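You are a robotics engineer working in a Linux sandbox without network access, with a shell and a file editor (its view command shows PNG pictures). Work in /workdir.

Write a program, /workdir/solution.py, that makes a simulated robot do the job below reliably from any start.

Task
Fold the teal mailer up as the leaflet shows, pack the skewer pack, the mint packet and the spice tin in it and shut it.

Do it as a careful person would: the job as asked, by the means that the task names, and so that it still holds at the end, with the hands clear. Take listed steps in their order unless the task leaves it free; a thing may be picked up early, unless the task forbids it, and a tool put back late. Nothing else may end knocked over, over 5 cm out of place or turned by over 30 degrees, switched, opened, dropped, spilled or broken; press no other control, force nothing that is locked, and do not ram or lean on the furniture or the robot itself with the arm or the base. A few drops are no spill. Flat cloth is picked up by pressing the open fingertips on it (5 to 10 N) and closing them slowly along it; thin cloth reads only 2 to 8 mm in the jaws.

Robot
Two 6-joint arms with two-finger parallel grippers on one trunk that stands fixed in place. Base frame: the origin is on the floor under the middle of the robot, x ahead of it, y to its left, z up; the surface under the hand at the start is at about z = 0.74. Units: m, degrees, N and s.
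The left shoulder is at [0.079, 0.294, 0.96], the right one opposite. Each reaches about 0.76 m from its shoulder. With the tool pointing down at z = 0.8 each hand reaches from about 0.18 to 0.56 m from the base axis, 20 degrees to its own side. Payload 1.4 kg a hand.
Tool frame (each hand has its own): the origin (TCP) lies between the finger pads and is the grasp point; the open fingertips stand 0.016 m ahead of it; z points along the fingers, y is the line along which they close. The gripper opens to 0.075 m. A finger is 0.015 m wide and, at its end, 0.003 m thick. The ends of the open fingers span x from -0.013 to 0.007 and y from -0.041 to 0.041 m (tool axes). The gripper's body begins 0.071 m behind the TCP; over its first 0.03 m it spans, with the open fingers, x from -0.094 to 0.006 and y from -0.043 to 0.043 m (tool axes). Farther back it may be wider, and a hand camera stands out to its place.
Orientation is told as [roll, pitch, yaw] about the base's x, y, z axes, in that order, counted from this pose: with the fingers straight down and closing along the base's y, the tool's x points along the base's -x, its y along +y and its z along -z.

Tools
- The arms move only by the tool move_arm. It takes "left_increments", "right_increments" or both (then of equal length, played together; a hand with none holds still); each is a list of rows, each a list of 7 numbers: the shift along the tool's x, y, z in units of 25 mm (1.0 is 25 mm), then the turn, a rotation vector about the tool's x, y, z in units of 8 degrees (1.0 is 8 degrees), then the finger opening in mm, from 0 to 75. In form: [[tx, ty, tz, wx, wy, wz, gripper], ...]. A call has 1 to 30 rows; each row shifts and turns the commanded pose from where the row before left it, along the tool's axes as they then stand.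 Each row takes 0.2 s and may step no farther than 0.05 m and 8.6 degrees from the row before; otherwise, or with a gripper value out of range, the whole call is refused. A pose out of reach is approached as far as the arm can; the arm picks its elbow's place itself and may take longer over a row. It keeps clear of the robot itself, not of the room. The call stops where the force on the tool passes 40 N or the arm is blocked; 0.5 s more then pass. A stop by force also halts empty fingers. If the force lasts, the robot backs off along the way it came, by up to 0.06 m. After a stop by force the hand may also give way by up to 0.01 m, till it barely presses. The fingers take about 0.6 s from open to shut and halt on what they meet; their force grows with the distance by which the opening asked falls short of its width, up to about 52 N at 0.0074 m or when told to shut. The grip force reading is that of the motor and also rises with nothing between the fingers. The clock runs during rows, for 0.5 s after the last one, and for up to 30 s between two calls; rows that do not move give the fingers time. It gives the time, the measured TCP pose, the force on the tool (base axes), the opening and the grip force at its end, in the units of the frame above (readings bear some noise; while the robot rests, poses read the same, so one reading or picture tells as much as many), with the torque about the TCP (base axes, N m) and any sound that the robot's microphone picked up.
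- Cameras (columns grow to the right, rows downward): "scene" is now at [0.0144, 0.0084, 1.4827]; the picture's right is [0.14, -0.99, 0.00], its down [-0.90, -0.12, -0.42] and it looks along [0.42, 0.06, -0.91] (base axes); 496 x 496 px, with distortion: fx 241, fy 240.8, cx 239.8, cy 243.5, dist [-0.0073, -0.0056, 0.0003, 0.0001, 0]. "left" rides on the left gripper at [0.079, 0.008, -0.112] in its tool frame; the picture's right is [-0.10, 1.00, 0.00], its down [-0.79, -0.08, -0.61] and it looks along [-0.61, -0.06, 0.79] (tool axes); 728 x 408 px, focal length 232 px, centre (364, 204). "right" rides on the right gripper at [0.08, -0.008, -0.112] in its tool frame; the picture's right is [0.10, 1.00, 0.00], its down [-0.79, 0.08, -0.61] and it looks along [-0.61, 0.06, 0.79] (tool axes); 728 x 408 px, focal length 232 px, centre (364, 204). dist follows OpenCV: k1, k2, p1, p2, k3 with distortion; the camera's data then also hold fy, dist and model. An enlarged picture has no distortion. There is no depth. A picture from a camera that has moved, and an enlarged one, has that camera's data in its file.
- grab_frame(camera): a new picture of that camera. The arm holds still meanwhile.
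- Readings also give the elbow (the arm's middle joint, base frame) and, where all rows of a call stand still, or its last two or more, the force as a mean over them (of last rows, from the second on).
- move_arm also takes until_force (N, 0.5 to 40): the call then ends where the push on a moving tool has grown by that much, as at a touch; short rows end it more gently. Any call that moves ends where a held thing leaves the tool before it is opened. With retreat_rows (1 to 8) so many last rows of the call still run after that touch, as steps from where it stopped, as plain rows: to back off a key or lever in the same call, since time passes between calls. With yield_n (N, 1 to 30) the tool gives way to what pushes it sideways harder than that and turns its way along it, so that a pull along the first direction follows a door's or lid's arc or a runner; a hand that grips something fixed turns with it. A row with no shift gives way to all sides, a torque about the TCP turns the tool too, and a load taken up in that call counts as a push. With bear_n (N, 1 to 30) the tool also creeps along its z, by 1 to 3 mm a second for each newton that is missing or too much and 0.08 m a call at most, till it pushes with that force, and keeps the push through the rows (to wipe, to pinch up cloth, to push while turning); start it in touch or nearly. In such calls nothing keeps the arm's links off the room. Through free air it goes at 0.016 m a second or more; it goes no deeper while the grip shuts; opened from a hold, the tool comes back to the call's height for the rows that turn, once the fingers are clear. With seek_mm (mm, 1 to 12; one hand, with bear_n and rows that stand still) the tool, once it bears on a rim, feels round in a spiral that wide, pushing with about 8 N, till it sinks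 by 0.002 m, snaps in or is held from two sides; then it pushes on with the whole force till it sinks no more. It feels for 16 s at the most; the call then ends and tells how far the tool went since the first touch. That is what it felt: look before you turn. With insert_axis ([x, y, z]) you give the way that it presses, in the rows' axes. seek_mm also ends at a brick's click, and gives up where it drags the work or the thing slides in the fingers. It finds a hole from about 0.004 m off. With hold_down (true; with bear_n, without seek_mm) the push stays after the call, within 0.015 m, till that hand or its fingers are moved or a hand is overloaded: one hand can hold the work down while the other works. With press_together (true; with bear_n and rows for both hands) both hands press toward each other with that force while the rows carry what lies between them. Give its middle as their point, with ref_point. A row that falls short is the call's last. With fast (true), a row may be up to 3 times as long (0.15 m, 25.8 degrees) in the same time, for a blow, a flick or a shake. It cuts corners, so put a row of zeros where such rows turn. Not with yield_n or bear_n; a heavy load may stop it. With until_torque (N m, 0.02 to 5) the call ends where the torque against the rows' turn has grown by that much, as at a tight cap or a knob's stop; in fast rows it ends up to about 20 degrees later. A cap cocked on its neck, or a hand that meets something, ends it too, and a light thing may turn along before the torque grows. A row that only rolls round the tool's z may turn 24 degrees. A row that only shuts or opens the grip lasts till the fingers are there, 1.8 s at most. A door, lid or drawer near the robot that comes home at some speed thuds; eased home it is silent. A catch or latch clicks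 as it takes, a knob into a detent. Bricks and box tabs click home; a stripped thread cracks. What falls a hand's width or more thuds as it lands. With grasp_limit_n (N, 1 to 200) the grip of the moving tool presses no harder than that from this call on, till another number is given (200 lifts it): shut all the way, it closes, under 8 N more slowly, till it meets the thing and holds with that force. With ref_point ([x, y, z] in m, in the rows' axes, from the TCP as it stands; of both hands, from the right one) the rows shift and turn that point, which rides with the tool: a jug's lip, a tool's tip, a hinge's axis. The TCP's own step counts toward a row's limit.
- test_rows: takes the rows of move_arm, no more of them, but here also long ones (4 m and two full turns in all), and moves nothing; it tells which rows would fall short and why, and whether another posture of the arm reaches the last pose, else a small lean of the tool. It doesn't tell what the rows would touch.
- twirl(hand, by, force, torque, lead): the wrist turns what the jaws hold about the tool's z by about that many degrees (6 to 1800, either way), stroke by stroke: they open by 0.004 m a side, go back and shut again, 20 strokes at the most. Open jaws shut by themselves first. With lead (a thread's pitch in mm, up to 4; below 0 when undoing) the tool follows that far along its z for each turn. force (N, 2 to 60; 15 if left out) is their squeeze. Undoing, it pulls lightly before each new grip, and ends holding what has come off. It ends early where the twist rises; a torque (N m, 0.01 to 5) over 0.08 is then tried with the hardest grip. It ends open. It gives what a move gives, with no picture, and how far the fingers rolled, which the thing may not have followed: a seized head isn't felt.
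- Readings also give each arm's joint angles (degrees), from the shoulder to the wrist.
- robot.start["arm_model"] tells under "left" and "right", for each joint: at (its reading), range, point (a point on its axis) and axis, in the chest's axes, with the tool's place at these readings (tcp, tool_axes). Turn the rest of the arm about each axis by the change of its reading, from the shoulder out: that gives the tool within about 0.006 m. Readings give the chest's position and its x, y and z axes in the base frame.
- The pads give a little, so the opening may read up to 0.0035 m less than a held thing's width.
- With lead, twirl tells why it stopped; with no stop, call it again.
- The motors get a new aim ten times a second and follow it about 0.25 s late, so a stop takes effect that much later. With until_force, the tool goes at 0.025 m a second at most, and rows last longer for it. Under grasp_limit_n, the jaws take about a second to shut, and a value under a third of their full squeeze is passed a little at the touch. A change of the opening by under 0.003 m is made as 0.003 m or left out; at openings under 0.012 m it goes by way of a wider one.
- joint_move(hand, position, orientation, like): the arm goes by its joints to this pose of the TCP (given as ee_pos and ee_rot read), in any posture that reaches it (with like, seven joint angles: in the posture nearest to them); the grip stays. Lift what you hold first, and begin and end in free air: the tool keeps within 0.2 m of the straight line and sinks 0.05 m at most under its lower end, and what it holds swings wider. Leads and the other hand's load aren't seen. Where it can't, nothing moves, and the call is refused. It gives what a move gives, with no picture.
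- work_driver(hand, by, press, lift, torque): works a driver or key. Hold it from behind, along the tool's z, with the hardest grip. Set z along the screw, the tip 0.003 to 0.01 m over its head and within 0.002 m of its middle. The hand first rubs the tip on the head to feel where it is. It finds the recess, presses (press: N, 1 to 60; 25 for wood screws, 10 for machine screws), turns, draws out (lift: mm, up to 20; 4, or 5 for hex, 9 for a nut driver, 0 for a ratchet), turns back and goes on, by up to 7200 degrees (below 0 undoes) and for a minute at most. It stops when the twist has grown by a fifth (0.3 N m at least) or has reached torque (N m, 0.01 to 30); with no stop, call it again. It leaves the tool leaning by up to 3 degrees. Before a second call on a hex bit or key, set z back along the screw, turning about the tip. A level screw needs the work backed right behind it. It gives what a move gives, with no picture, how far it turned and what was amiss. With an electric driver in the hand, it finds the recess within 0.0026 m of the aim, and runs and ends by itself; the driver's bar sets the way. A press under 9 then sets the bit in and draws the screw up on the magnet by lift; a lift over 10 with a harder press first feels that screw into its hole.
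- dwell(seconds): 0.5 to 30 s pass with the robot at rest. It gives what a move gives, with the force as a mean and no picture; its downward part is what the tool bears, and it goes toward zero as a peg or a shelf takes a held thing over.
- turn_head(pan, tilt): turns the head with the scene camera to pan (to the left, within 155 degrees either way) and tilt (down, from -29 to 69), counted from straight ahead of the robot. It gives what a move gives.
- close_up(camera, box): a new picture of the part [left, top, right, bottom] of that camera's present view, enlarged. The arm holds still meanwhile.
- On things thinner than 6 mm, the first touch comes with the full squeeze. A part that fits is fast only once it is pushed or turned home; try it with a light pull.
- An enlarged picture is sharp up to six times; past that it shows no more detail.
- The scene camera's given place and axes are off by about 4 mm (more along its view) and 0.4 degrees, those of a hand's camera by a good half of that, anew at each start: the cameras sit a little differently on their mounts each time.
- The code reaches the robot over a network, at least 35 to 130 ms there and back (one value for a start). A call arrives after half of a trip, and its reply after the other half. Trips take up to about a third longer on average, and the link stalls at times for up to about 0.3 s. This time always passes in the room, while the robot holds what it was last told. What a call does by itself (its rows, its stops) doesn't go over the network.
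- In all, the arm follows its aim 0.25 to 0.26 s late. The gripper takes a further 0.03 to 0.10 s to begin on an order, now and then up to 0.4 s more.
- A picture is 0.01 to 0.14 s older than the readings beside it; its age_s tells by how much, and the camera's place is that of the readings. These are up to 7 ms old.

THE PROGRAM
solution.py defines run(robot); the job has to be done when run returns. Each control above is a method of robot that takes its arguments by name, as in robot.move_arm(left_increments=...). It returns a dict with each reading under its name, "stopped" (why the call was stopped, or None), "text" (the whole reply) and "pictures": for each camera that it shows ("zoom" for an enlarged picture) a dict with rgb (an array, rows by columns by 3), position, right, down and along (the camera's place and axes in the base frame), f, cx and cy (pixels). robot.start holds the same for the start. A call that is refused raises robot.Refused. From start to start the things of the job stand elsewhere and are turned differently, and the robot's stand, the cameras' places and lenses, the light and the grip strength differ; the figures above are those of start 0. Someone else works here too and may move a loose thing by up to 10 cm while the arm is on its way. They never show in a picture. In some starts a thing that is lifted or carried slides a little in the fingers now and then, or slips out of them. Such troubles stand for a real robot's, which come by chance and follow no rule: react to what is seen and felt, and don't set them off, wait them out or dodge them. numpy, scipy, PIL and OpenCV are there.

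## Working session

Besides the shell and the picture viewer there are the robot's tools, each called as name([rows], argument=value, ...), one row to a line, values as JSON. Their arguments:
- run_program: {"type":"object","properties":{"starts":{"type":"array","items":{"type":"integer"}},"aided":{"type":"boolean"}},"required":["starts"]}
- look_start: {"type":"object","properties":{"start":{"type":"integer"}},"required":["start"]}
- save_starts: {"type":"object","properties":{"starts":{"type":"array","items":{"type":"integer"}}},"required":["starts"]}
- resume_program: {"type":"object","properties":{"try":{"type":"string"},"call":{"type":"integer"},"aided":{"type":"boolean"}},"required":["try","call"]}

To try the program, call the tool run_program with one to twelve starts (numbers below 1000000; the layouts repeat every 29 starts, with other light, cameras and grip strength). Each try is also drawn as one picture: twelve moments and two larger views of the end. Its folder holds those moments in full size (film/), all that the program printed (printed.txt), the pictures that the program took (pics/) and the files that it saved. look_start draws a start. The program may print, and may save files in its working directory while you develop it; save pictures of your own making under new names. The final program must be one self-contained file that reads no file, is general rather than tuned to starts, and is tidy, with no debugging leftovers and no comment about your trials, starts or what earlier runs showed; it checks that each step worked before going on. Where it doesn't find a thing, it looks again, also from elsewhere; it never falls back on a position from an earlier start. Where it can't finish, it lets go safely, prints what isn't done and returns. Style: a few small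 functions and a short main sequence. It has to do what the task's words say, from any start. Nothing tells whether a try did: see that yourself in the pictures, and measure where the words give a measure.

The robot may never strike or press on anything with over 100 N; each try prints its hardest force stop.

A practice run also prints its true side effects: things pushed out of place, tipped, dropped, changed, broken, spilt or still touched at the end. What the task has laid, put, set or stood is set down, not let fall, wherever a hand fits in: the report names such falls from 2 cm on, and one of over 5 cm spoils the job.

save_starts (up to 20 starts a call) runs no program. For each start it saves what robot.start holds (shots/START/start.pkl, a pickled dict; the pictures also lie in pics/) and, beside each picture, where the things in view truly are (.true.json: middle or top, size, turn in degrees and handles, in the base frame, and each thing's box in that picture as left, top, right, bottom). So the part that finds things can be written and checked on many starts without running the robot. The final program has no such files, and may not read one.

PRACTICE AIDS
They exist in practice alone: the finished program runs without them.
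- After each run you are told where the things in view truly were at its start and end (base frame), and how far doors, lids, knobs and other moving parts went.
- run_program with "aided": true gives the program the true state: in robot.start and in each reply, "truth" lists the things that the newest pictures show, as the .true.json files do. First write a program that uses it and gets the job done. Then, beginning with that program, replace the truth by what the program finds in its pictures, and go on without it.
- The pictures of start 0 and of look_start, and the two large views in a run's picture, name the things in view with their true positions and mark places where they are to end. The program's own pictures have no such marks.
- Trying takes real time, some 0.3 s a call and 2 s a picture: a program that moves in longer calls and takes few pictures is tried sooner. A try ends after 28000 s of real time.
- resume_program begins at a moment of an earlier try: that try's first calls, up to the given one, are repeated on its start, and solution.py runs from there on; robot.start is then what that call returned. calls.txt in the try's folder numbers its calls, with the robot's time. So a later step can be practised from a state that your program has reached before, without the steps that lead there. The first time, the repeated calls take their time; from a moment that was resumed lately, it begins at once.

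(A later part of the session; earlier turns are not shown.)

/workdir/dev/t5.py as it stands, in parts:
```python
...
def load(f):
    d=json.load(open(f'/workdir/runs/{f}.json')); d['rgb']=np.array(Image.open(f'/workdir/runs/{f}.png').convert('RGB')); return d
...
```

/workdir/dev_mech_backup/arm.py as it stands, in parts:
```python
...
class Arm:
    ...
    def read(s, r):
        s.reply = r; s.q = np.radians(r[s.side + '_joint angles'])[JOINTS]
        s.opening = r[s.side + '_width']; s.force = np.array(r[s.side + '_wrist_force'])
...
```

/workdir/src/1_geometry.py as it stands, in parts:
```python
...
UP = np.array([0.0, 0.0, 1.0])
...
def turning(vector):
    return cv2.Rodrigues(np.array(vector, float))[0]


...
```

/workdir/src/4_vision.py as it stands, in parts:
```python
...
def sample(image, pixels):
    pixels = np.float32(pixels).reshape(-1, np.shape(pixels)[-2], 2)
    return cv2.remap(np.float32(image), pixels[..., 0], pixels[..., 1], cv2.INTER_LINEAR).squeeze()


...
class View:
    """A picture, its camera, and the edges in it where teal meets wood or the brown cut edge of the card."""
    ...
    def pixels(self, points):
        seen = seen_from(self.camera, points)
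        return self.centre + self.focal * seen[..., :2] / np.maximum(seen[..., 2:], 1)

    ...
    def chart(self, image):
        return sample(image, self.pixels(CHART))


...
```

View /tmp/m.png

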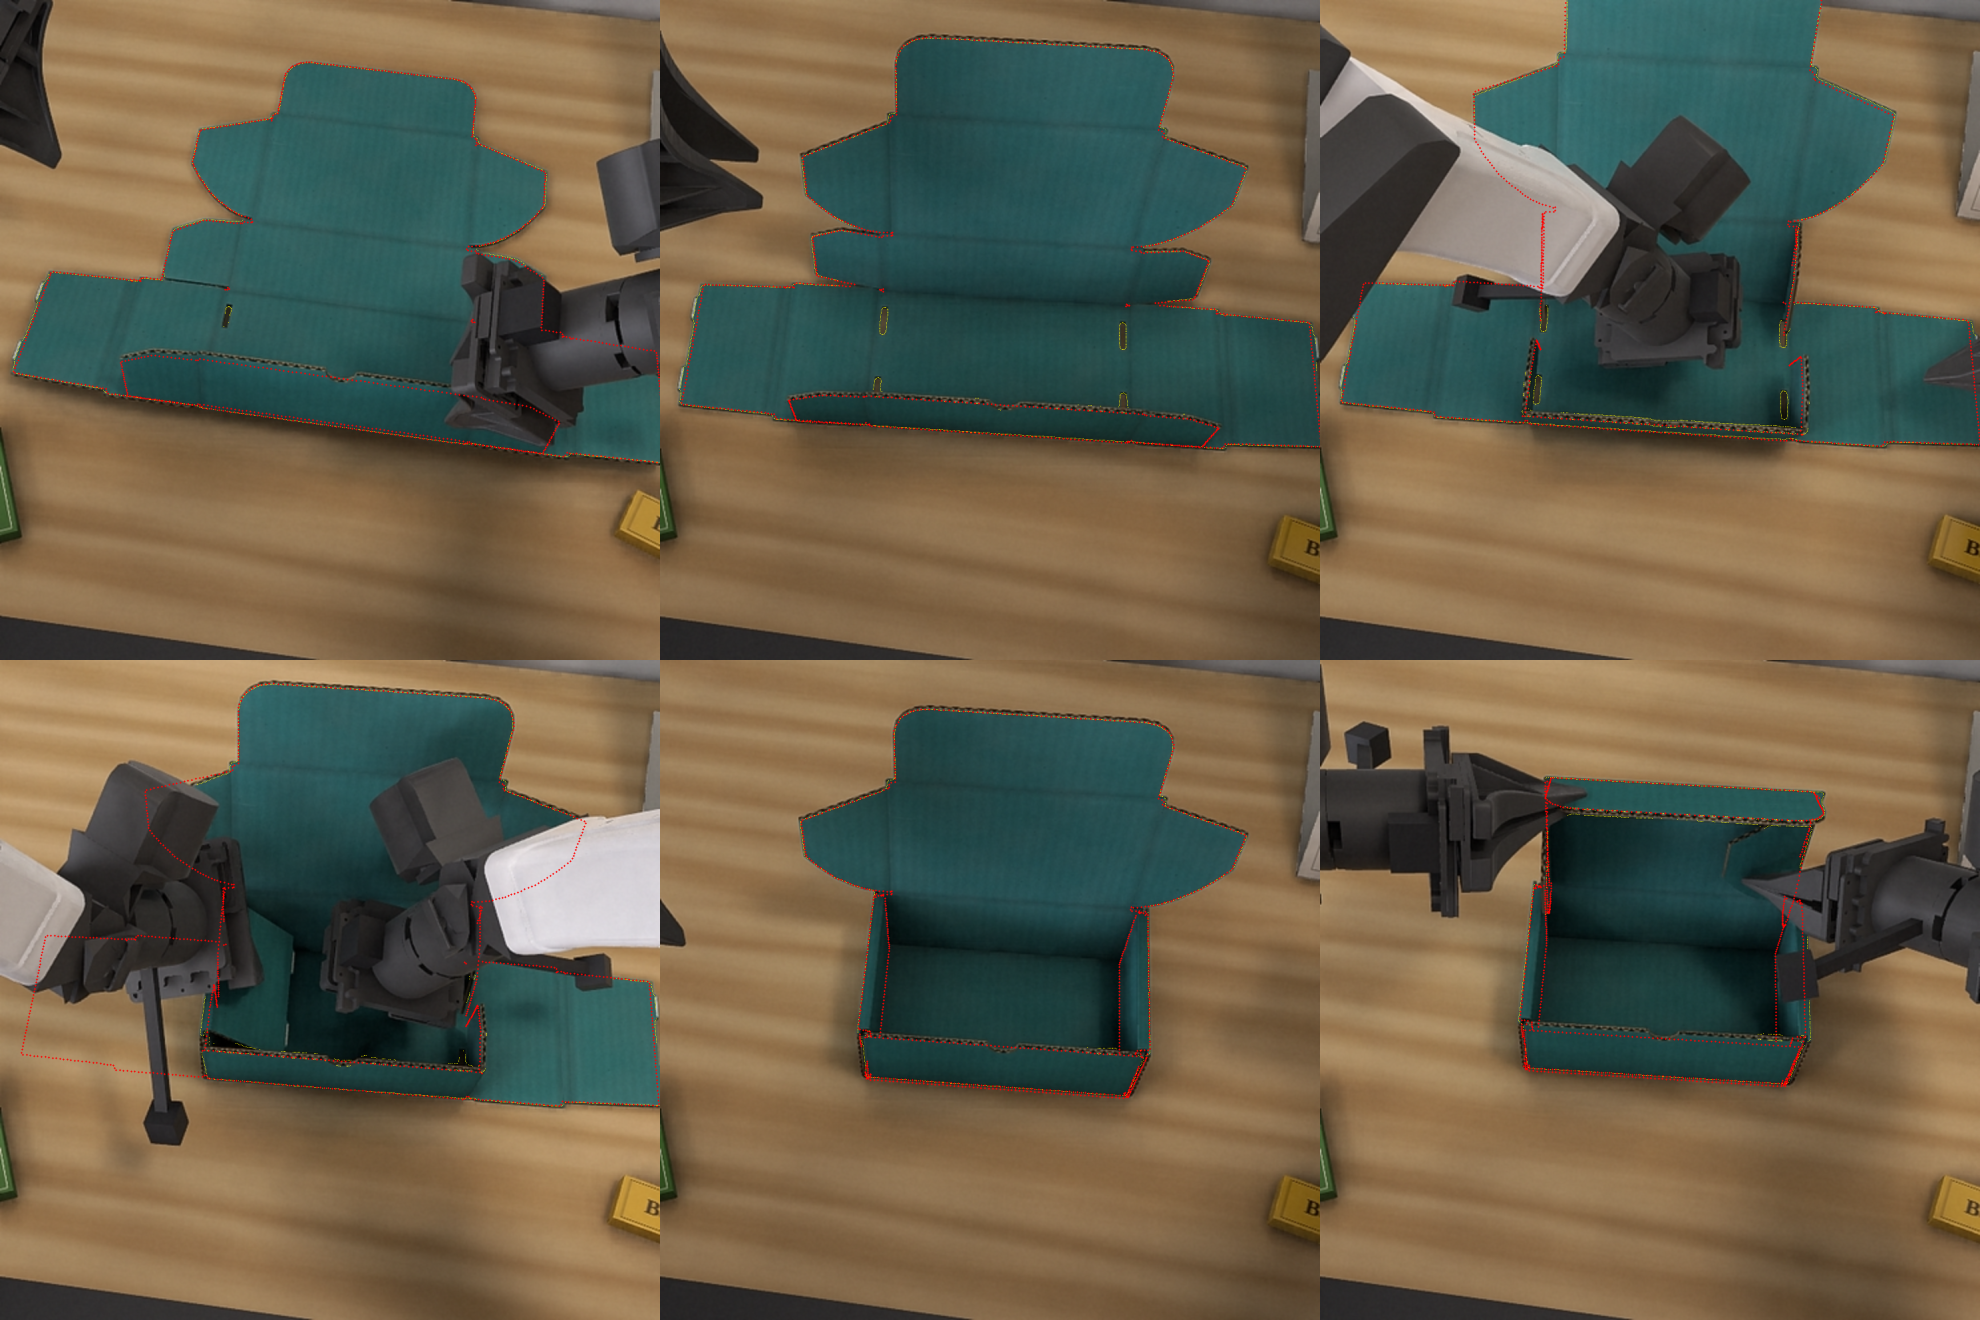

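```bash
cd /workdir && cat dev/top.py | head -40; python3 dev/top.py 0 29; python3 -c "
from PIL import Image; print(Image.open('/tmp/m.png').size)"
```

```text
import sys; sys.path.insert(0,'dev')
from kin import *
exec(open('dev/vis.py').read())
import json
ims=[]
S=300
xs=np.arange(1.0,0.05,-1/S); ys=np.arange(0.75,-0.75,-1/S)
X,Y=np.meshgrid(xs,ys,indexing='ij')
px=lambda p:(int((0.75-p[1])*S),int((1.0-p[0])*S))
P,_,_=outline()
for n in range(int(sys.argv[1]),int(sys.argv[2])):
    s=pickle.load(open(f'shots/{n}/start.pkl','rb')); p=s['pictures']['scene']
    uv=project(p,np.stack([X,Y,0*X+0.74],-1)).astype('f4')
    im=cv2.remap(p['rgb'][...,::-1],uv[...,0],uv[...,1],cv2.INTER_LINEAR).copy()
    T={}
    for c in ('scene','left','right'):
        for t in json.load(open(f'shots/{n}/pics/000_{c}.true.json'))['things']: T[t['name']]=t
    m=T['teal mailer']; R=rv([0,0,np.radians(m['yaw']+90)])[:2,:2]
    cv2.polylines(im,[np.array([px(R@q+m['centre'][:2]) for q in P])],True,(255,255,0),1)
    cv2.polylines(im,[np.array([px(q+[0.42,0]) for q in P])],True,(255,0,255),1)
    for k in ('skewer pack','mint packet','spice tin'):
        if k in T:
            t=T[k]; R=rv([0,0,np.radians(t['yaw'])])[:2,:2]; a,b=np.array(t['size'][:2])/2
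            cv2.polylines(im,[np.array([px(R@q+t['centre'][:2]) for q in np.array([[a,b],[-a,b],[-a,-b],[a,-b]])])],True,(255,255,255),1)
    cv2.putText(im,str(n),(5,20),0,0.7,(0,255,255),2)
    ims.append(im)
while len(ims)%4: ims.append(0*ims[0])
cv2.imwrite('/tmp/m.png',np.vstack([np.hstack(ims[i:i+4]) for i in range(0,len(ims),4)]))
(1800, 2280)
```

View /tmp/m.png

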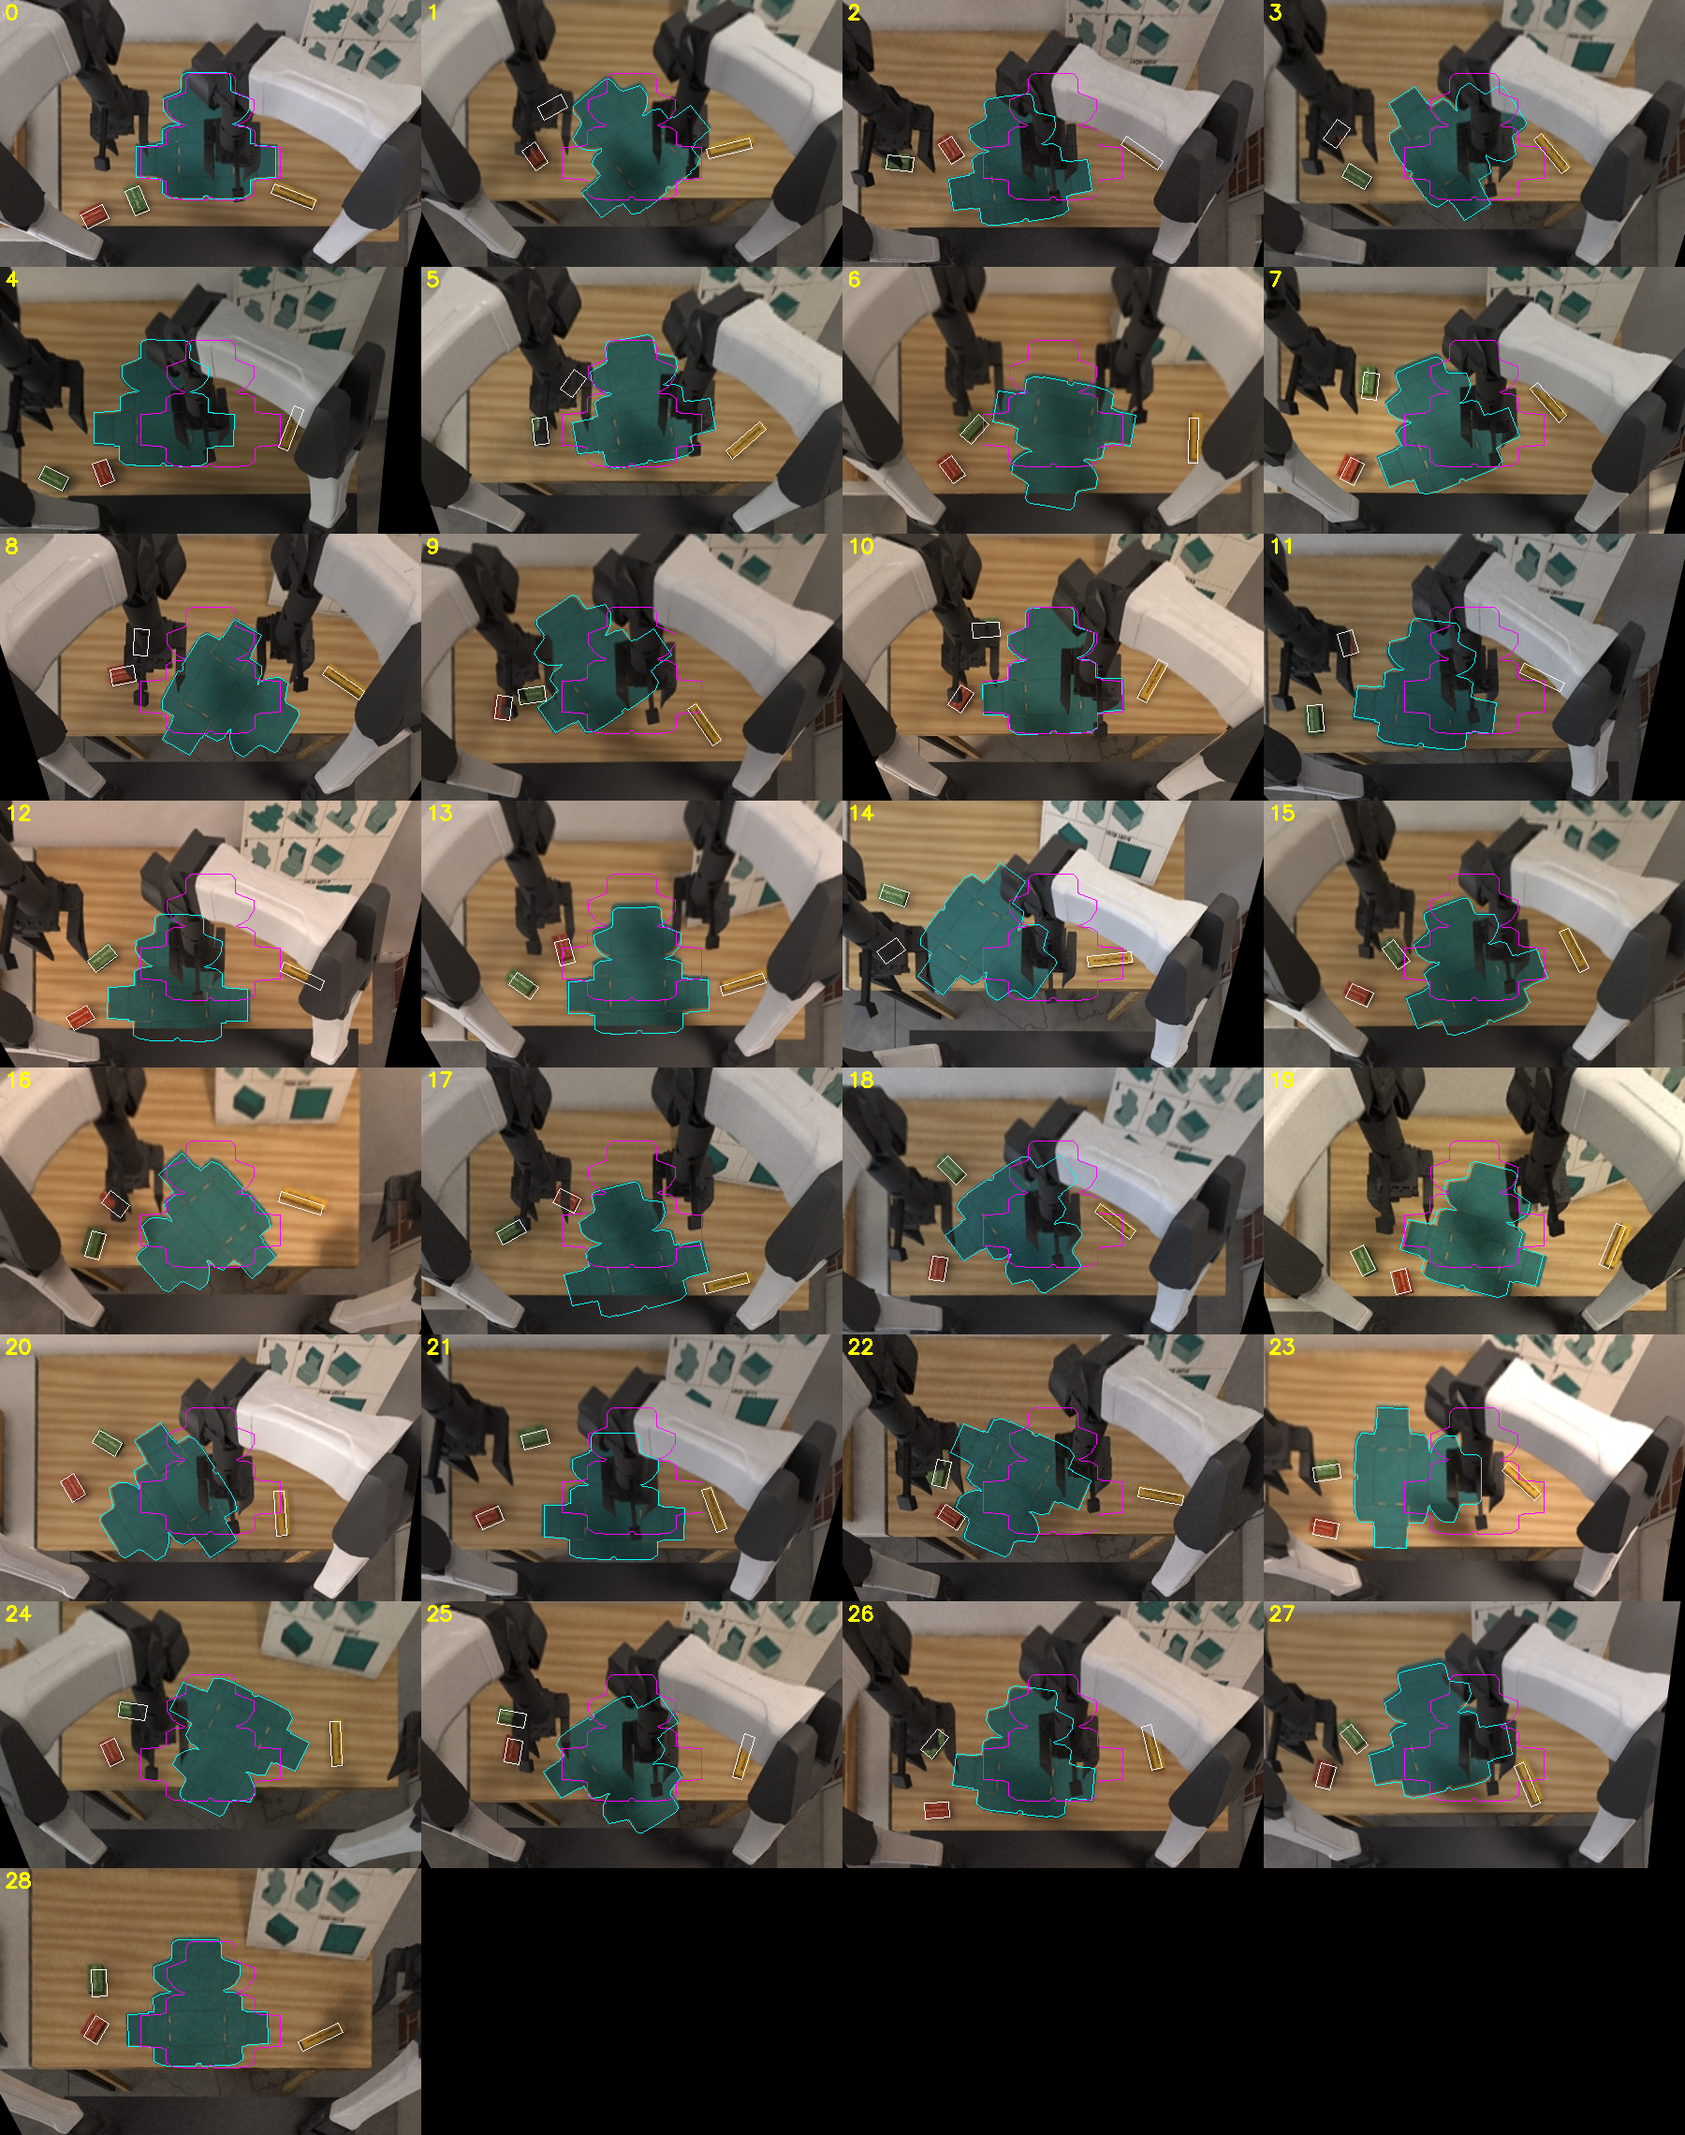

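```bash
cd /workdir && sed -n 1,115p dev/arm.py | grep -n -A22 "def settle"; grep -n -A8 "def go\|def reach\|def track" dev/arm.py | head -50
```

```text
95:    def settle(s, arm, rounds=3):
96-        """lean harder till the hand is at its aim"""
97-        for _ in range(rounds):
98-            if dist(arm.pose(), arm.goal())[0] < 0.0012: break
99-            arm.extra = arm.extra + 0.9 * (arm.aim - arm.q)
100-            if not s.play({arm: [(arm.aim, arm.width, arm.push)]}): break
101-    def touch(s, arm, tip=TIP, step=0.004):
102-        """lower the hand till it stops following"""
103-        height = lambda T: (T[:3, :3] @ tip + T[:3, 3])[2]
104-        trail = [height(arm.pose())]
105-        for _ in range(8):
106-            s.go(arm, shifted(arm.goal(), [0, 0, -step]), step=0.002); trail.append(height(arm.pose()))
107-            if trail[-2] - trail[-1] < 0.3 * step and trail[-1] - height(arm.goal()) > 0.0045:
108-                arm.aim = arm.q.copy(); return True
109-        return False
110-def shifted(T, d): return T_of(T[:3, 3] + d, T[:3, :3])
111-def tool(p, z, x, tip=TIP):
112-    """pose with the tool point `tip` at p, fingers along z, camera side toward x"""
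113-    z = np.array(z, float) / np.linalg.norm(z); x = np.array(x, float); x = x - z * (x @ z); x /= np.linalg.norm(x)
114-    R = np.array([x, np.cross(z, x), z]).T
115-    return T_of(np.array(p) - R @ tip, R)
18:    def goal(s): return s.chain.fk(s.aim + s.off)
19-    def joints(s, T, q=None):
20-        low, high = s.chain.range.T + s.off + MARGIN
21-        q, miss, turn = s.chain.ik(T, (s.aim if q is None else q) + s.off, low, high)
22-        q = q - s.off; s.turned = turn
23-        if miss > 1e-3 or turn > 25:
24-            raise Unreachable(f'{s.side} {T[:3,3].round(3).tolist()} {to_rpy(T[:3,:3]).round()} q {np.degrees(q).round()} e {miss:.4f} {turn:.0f}')
25-        return q
26-    def command(s, q, push):
--
76:    def track(s, arm, poses, width=None, push=(0, 0, 0), step=0.025, turn=6.0):
77-        out = []; A = arm.goal(); q = arm.aim; width = arm.width if width is None else width
78-        for B in poses:
79-            for T in line(A, B, step, turn):
80-                q = arm.joints(T, q); out.append((q, width, np.array(push, float)))
81-            A = B
82-        return out
83:    def go(s, arm, *poses, **kw): arm.extra = 0 * arm.extra; return s.play({arm: s.track(arm, poses, **kw)})
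84:    def reach(s, arm, *poses, tol=0.0012, **kw):
85-        before = arm.q; ok = s.go(arm, *poses, **kw)
86-        for i in range(4):
87-            if not ok: break
88-            arm.learn(before); before = arm.q
89-            d, a = dist(arm.pose(), arm.goal())
90-            if d < tol and a < 0.8: break
91-            e = arm.aim - arm.q
92-            arm.lean = np.where(np.abs(e) > 0.0015, np.sign(e), arm.lean)
```

```bash
cd /workdir && cat > dev/t6.py <<'E'
exec(open('/workdir/dev/t1.py').read().split("if __name__")[0])
import json
np.set_printoptions(precision=2)
rows={}
for n in range(29):
    s=pickle.load(open(f'/workdir/shots/{n}/start.pkl','rb')); v=View(s['pictures']['scene']); ab=np.stack([v.redness,v.yellowness],-1)
    w=np.median(ab[200:330,100:400][v.wood[200:330,100:400]],0); W=ab[200:330,100:400][cv2.erode(np.uint8(v.wood),np.ones((7,7)))[200:330,100:400]>0]
    rows.setdefault('wood',[]).append(np.r_[w,0,0]); rows.setdefault('wood1',[]).append(np.r_[np.percentile(W,1,0),np.percentile(W,1,0)-w]); rows.setdefault('wood99',[]).append(np.r_[np.percentile(W,99,0),np.percentile(W,99,0)-w])
    t=np.median(ab[200:330,100:400][v.teal[200:330,100:400]],0); rows.setdefault('teal',[]).append(np.r_[t,t-w])
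    for t in json.load(open(f'/workdir/shots/{n}/pics/000_scene.true.json'))['things']:
        if t['name'] in ('skewer pack','mint packet','spice tin'):
            g=np.stack(np.meshgrid(np.linspace(-.35,.35,12),np.linspace(-.3,.3,6),[.5]),-1).reshape(-1,3)*t['size']
            px=v.pixels(1000*(g@turning(np.radians(t['yaw'])*UP).T+t['centre'])); c=np.stack([sample(ab[...,i],px) for i in (0,1)],-1); m=np.median(c,0)
            if np.abs(m).max()>.2: rows.setdefault(t['name'],[]).append(np.r_[m,m-w])
for k,r in rows.items(): print(k,len(r),'min',np.min(r,0),'p10',np.percentile(r,10,0),'med',np.median(r,0),'max',np.max(r,0))
E
python3 dev/t6.py; python3 - <<'E'
import pickle,cv2,numpy as np
ims=[]
for n in (0,6,23):
    d=pickle.load(open(f'/workdir/runs/065_start{n}/data.pkl','rb')); ims.append(d['scene']['pictures']['scene']['rgb'][...,::-1]); print({k:v for k,v in d['scene']['pictures']['scene'].items() if k!='rgb'})
cv2.imwrite('/tmp/m.png',np.hstack(ims))
E
```

```text
wood 29 min [0.18 0.31 0.   0.  ] p10 [0.2  0.33 0.   0.  ] med [0.23 0.38 0.   0.  ] max [0.3  0.43 0.   0.  ]
wood1 29 min [ 0.14  0.24 -0.05 -0.09] p10 [ 0.17  0.28 -0.04 -0.08] med [ 0.2   0.32 -0.04 -0.05] max [ 0.27  0.38 -0.03 -0.04]
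wood99 29 min [0.24 0.4  0.06 0.07] p10 [0.27 0.81 0.06 0.46] med [0.44 0.9  0.2  0.53] max [0.93 1.11 0.72 0.68]
teal 29 min [-0.63 -0.02 -0.82 -0.34] p10 [-0.6   0.01 -0.81 -0.33] med [-0.57  0.06 -0.8  -0.32] max [-0.49  0.12 -0.78 -0.31]
skewer pack 27 min [0.23 0.68 0.01 0.3 ] p10 [0.24 0.75 0.02 0.39] med [0.28 0.84 0.04 0.47] max [0.35 1.   0.06 0.58]
mint packet 24 min [-0.25  0.26 -0.44 -0.08] p10 [-0.22  0.37 -0.43 -0.01] med [-0.18  0.45 -0.41  0.08] max [-0.09  0.59 -0.33  0.2 ]
spice tin 25 min [ 0.38  0.14  0.12 -0.26] p10 [ 0.48  0.2   0.23 -0.2 ] med [ 0.73  0.28  0.49 -0.09] max [0.92 0.49 0.62 0.06]
{'position': array([2.0200e-02, 1.0000e-04, 1.4875e+00]), 'right': array([ 0.0017, -1.    ,  0.    ]), 'down': array([-0.8738, -0.0015, -0.4862]), 'along': array([ 4.862e-01,  8.000e-04, -8.738e-01]), 'f': 241.0, 'cx': 239.8, 'cy': 243.5, 'fy': 240.8, 'dist': array([-0.0073, -0.0056,  0.0003,  0.0001,  0.    ]), 'model': 'radial', 'age_s': 0.025}
{'position': array([ 2.0000e-02, -1.0000e-04,  1.4872e+00]), 'right': array([-0.0013, -1.    ,  0.    ]), 'down': array([-0.8752,  0.0012, -0.4838]), 'along': array([ 4.838e-01, -7.000e-04, -8.752e-01]), 'f': 212.9, 'cx': 239.8, 'cy': 243.5, 'fy': 212.7, 'dist': array([-0.0073, -0.0056,  0.0003,  0.0001,  0.    ]), 'model': 'radial', 'age_s': 0.025}
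{'position': array([ 0.0202, -0.    ,  1.4874]), 'right': array([-4.e-04, -1.e+00,  0.e+00]), 'down': array([-8.738e-01,  4.000e-04, -4.862e-01]), 'along': array([ 4.862e-01, -2.000e-04, -8.738e-01]), 'f': 218.3, 'cx': 239.8, 'cy': 243.5, 'fy': 218.2, 'dist': array([-0.0073, -0.0056,  0.0003,  0.0001,  0.    ]), 'model': 'radial', 'age_s': 0.107}
```

View /tmp/m.png

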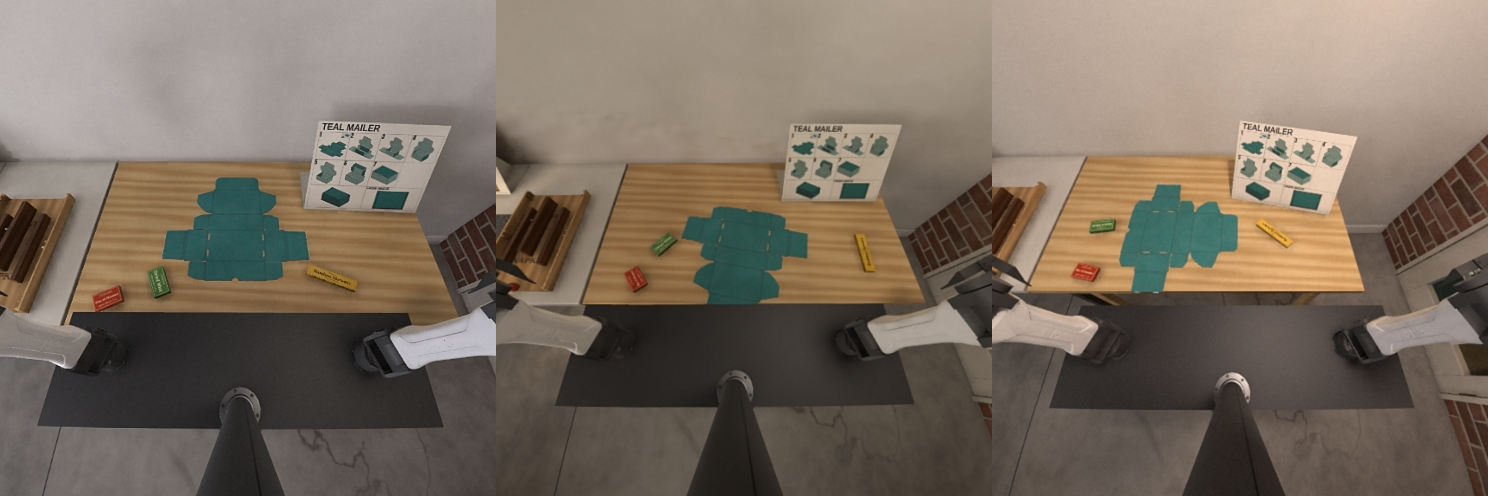

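```bash
cd /workdir && cat > dev/t7.py <<'E'
exec(open('/workdir/dev/t1.py').read().split("if __name__")[0])
ims=[]
for r,n in (('063',14),('063',24),('065',23),('063',12)):
    d=pickle.load(open(f'/workdir/runs/{r}_start{n}/data.pkl','rb')); pic=d['wide']['pictures']['zoom']; v=View(pic)
    im=np.uint8(np.stack([v.chart(pic['rgb'][...,i]) for i in (2,1,0)],-1)); m=np.uint8(v.chart(v.wood|v.teal)>.5)
    ims.append(cv2.resize(np.hstack([im,np.repeat(m[...,None]*255,3,2)])[::-1,::-1],None,fx=2,fy=2))
cv2.imwrite('/tmp/m.png',np.vstack(ims))
E
python3 dev/t7.py
```

```text
(no output)
```

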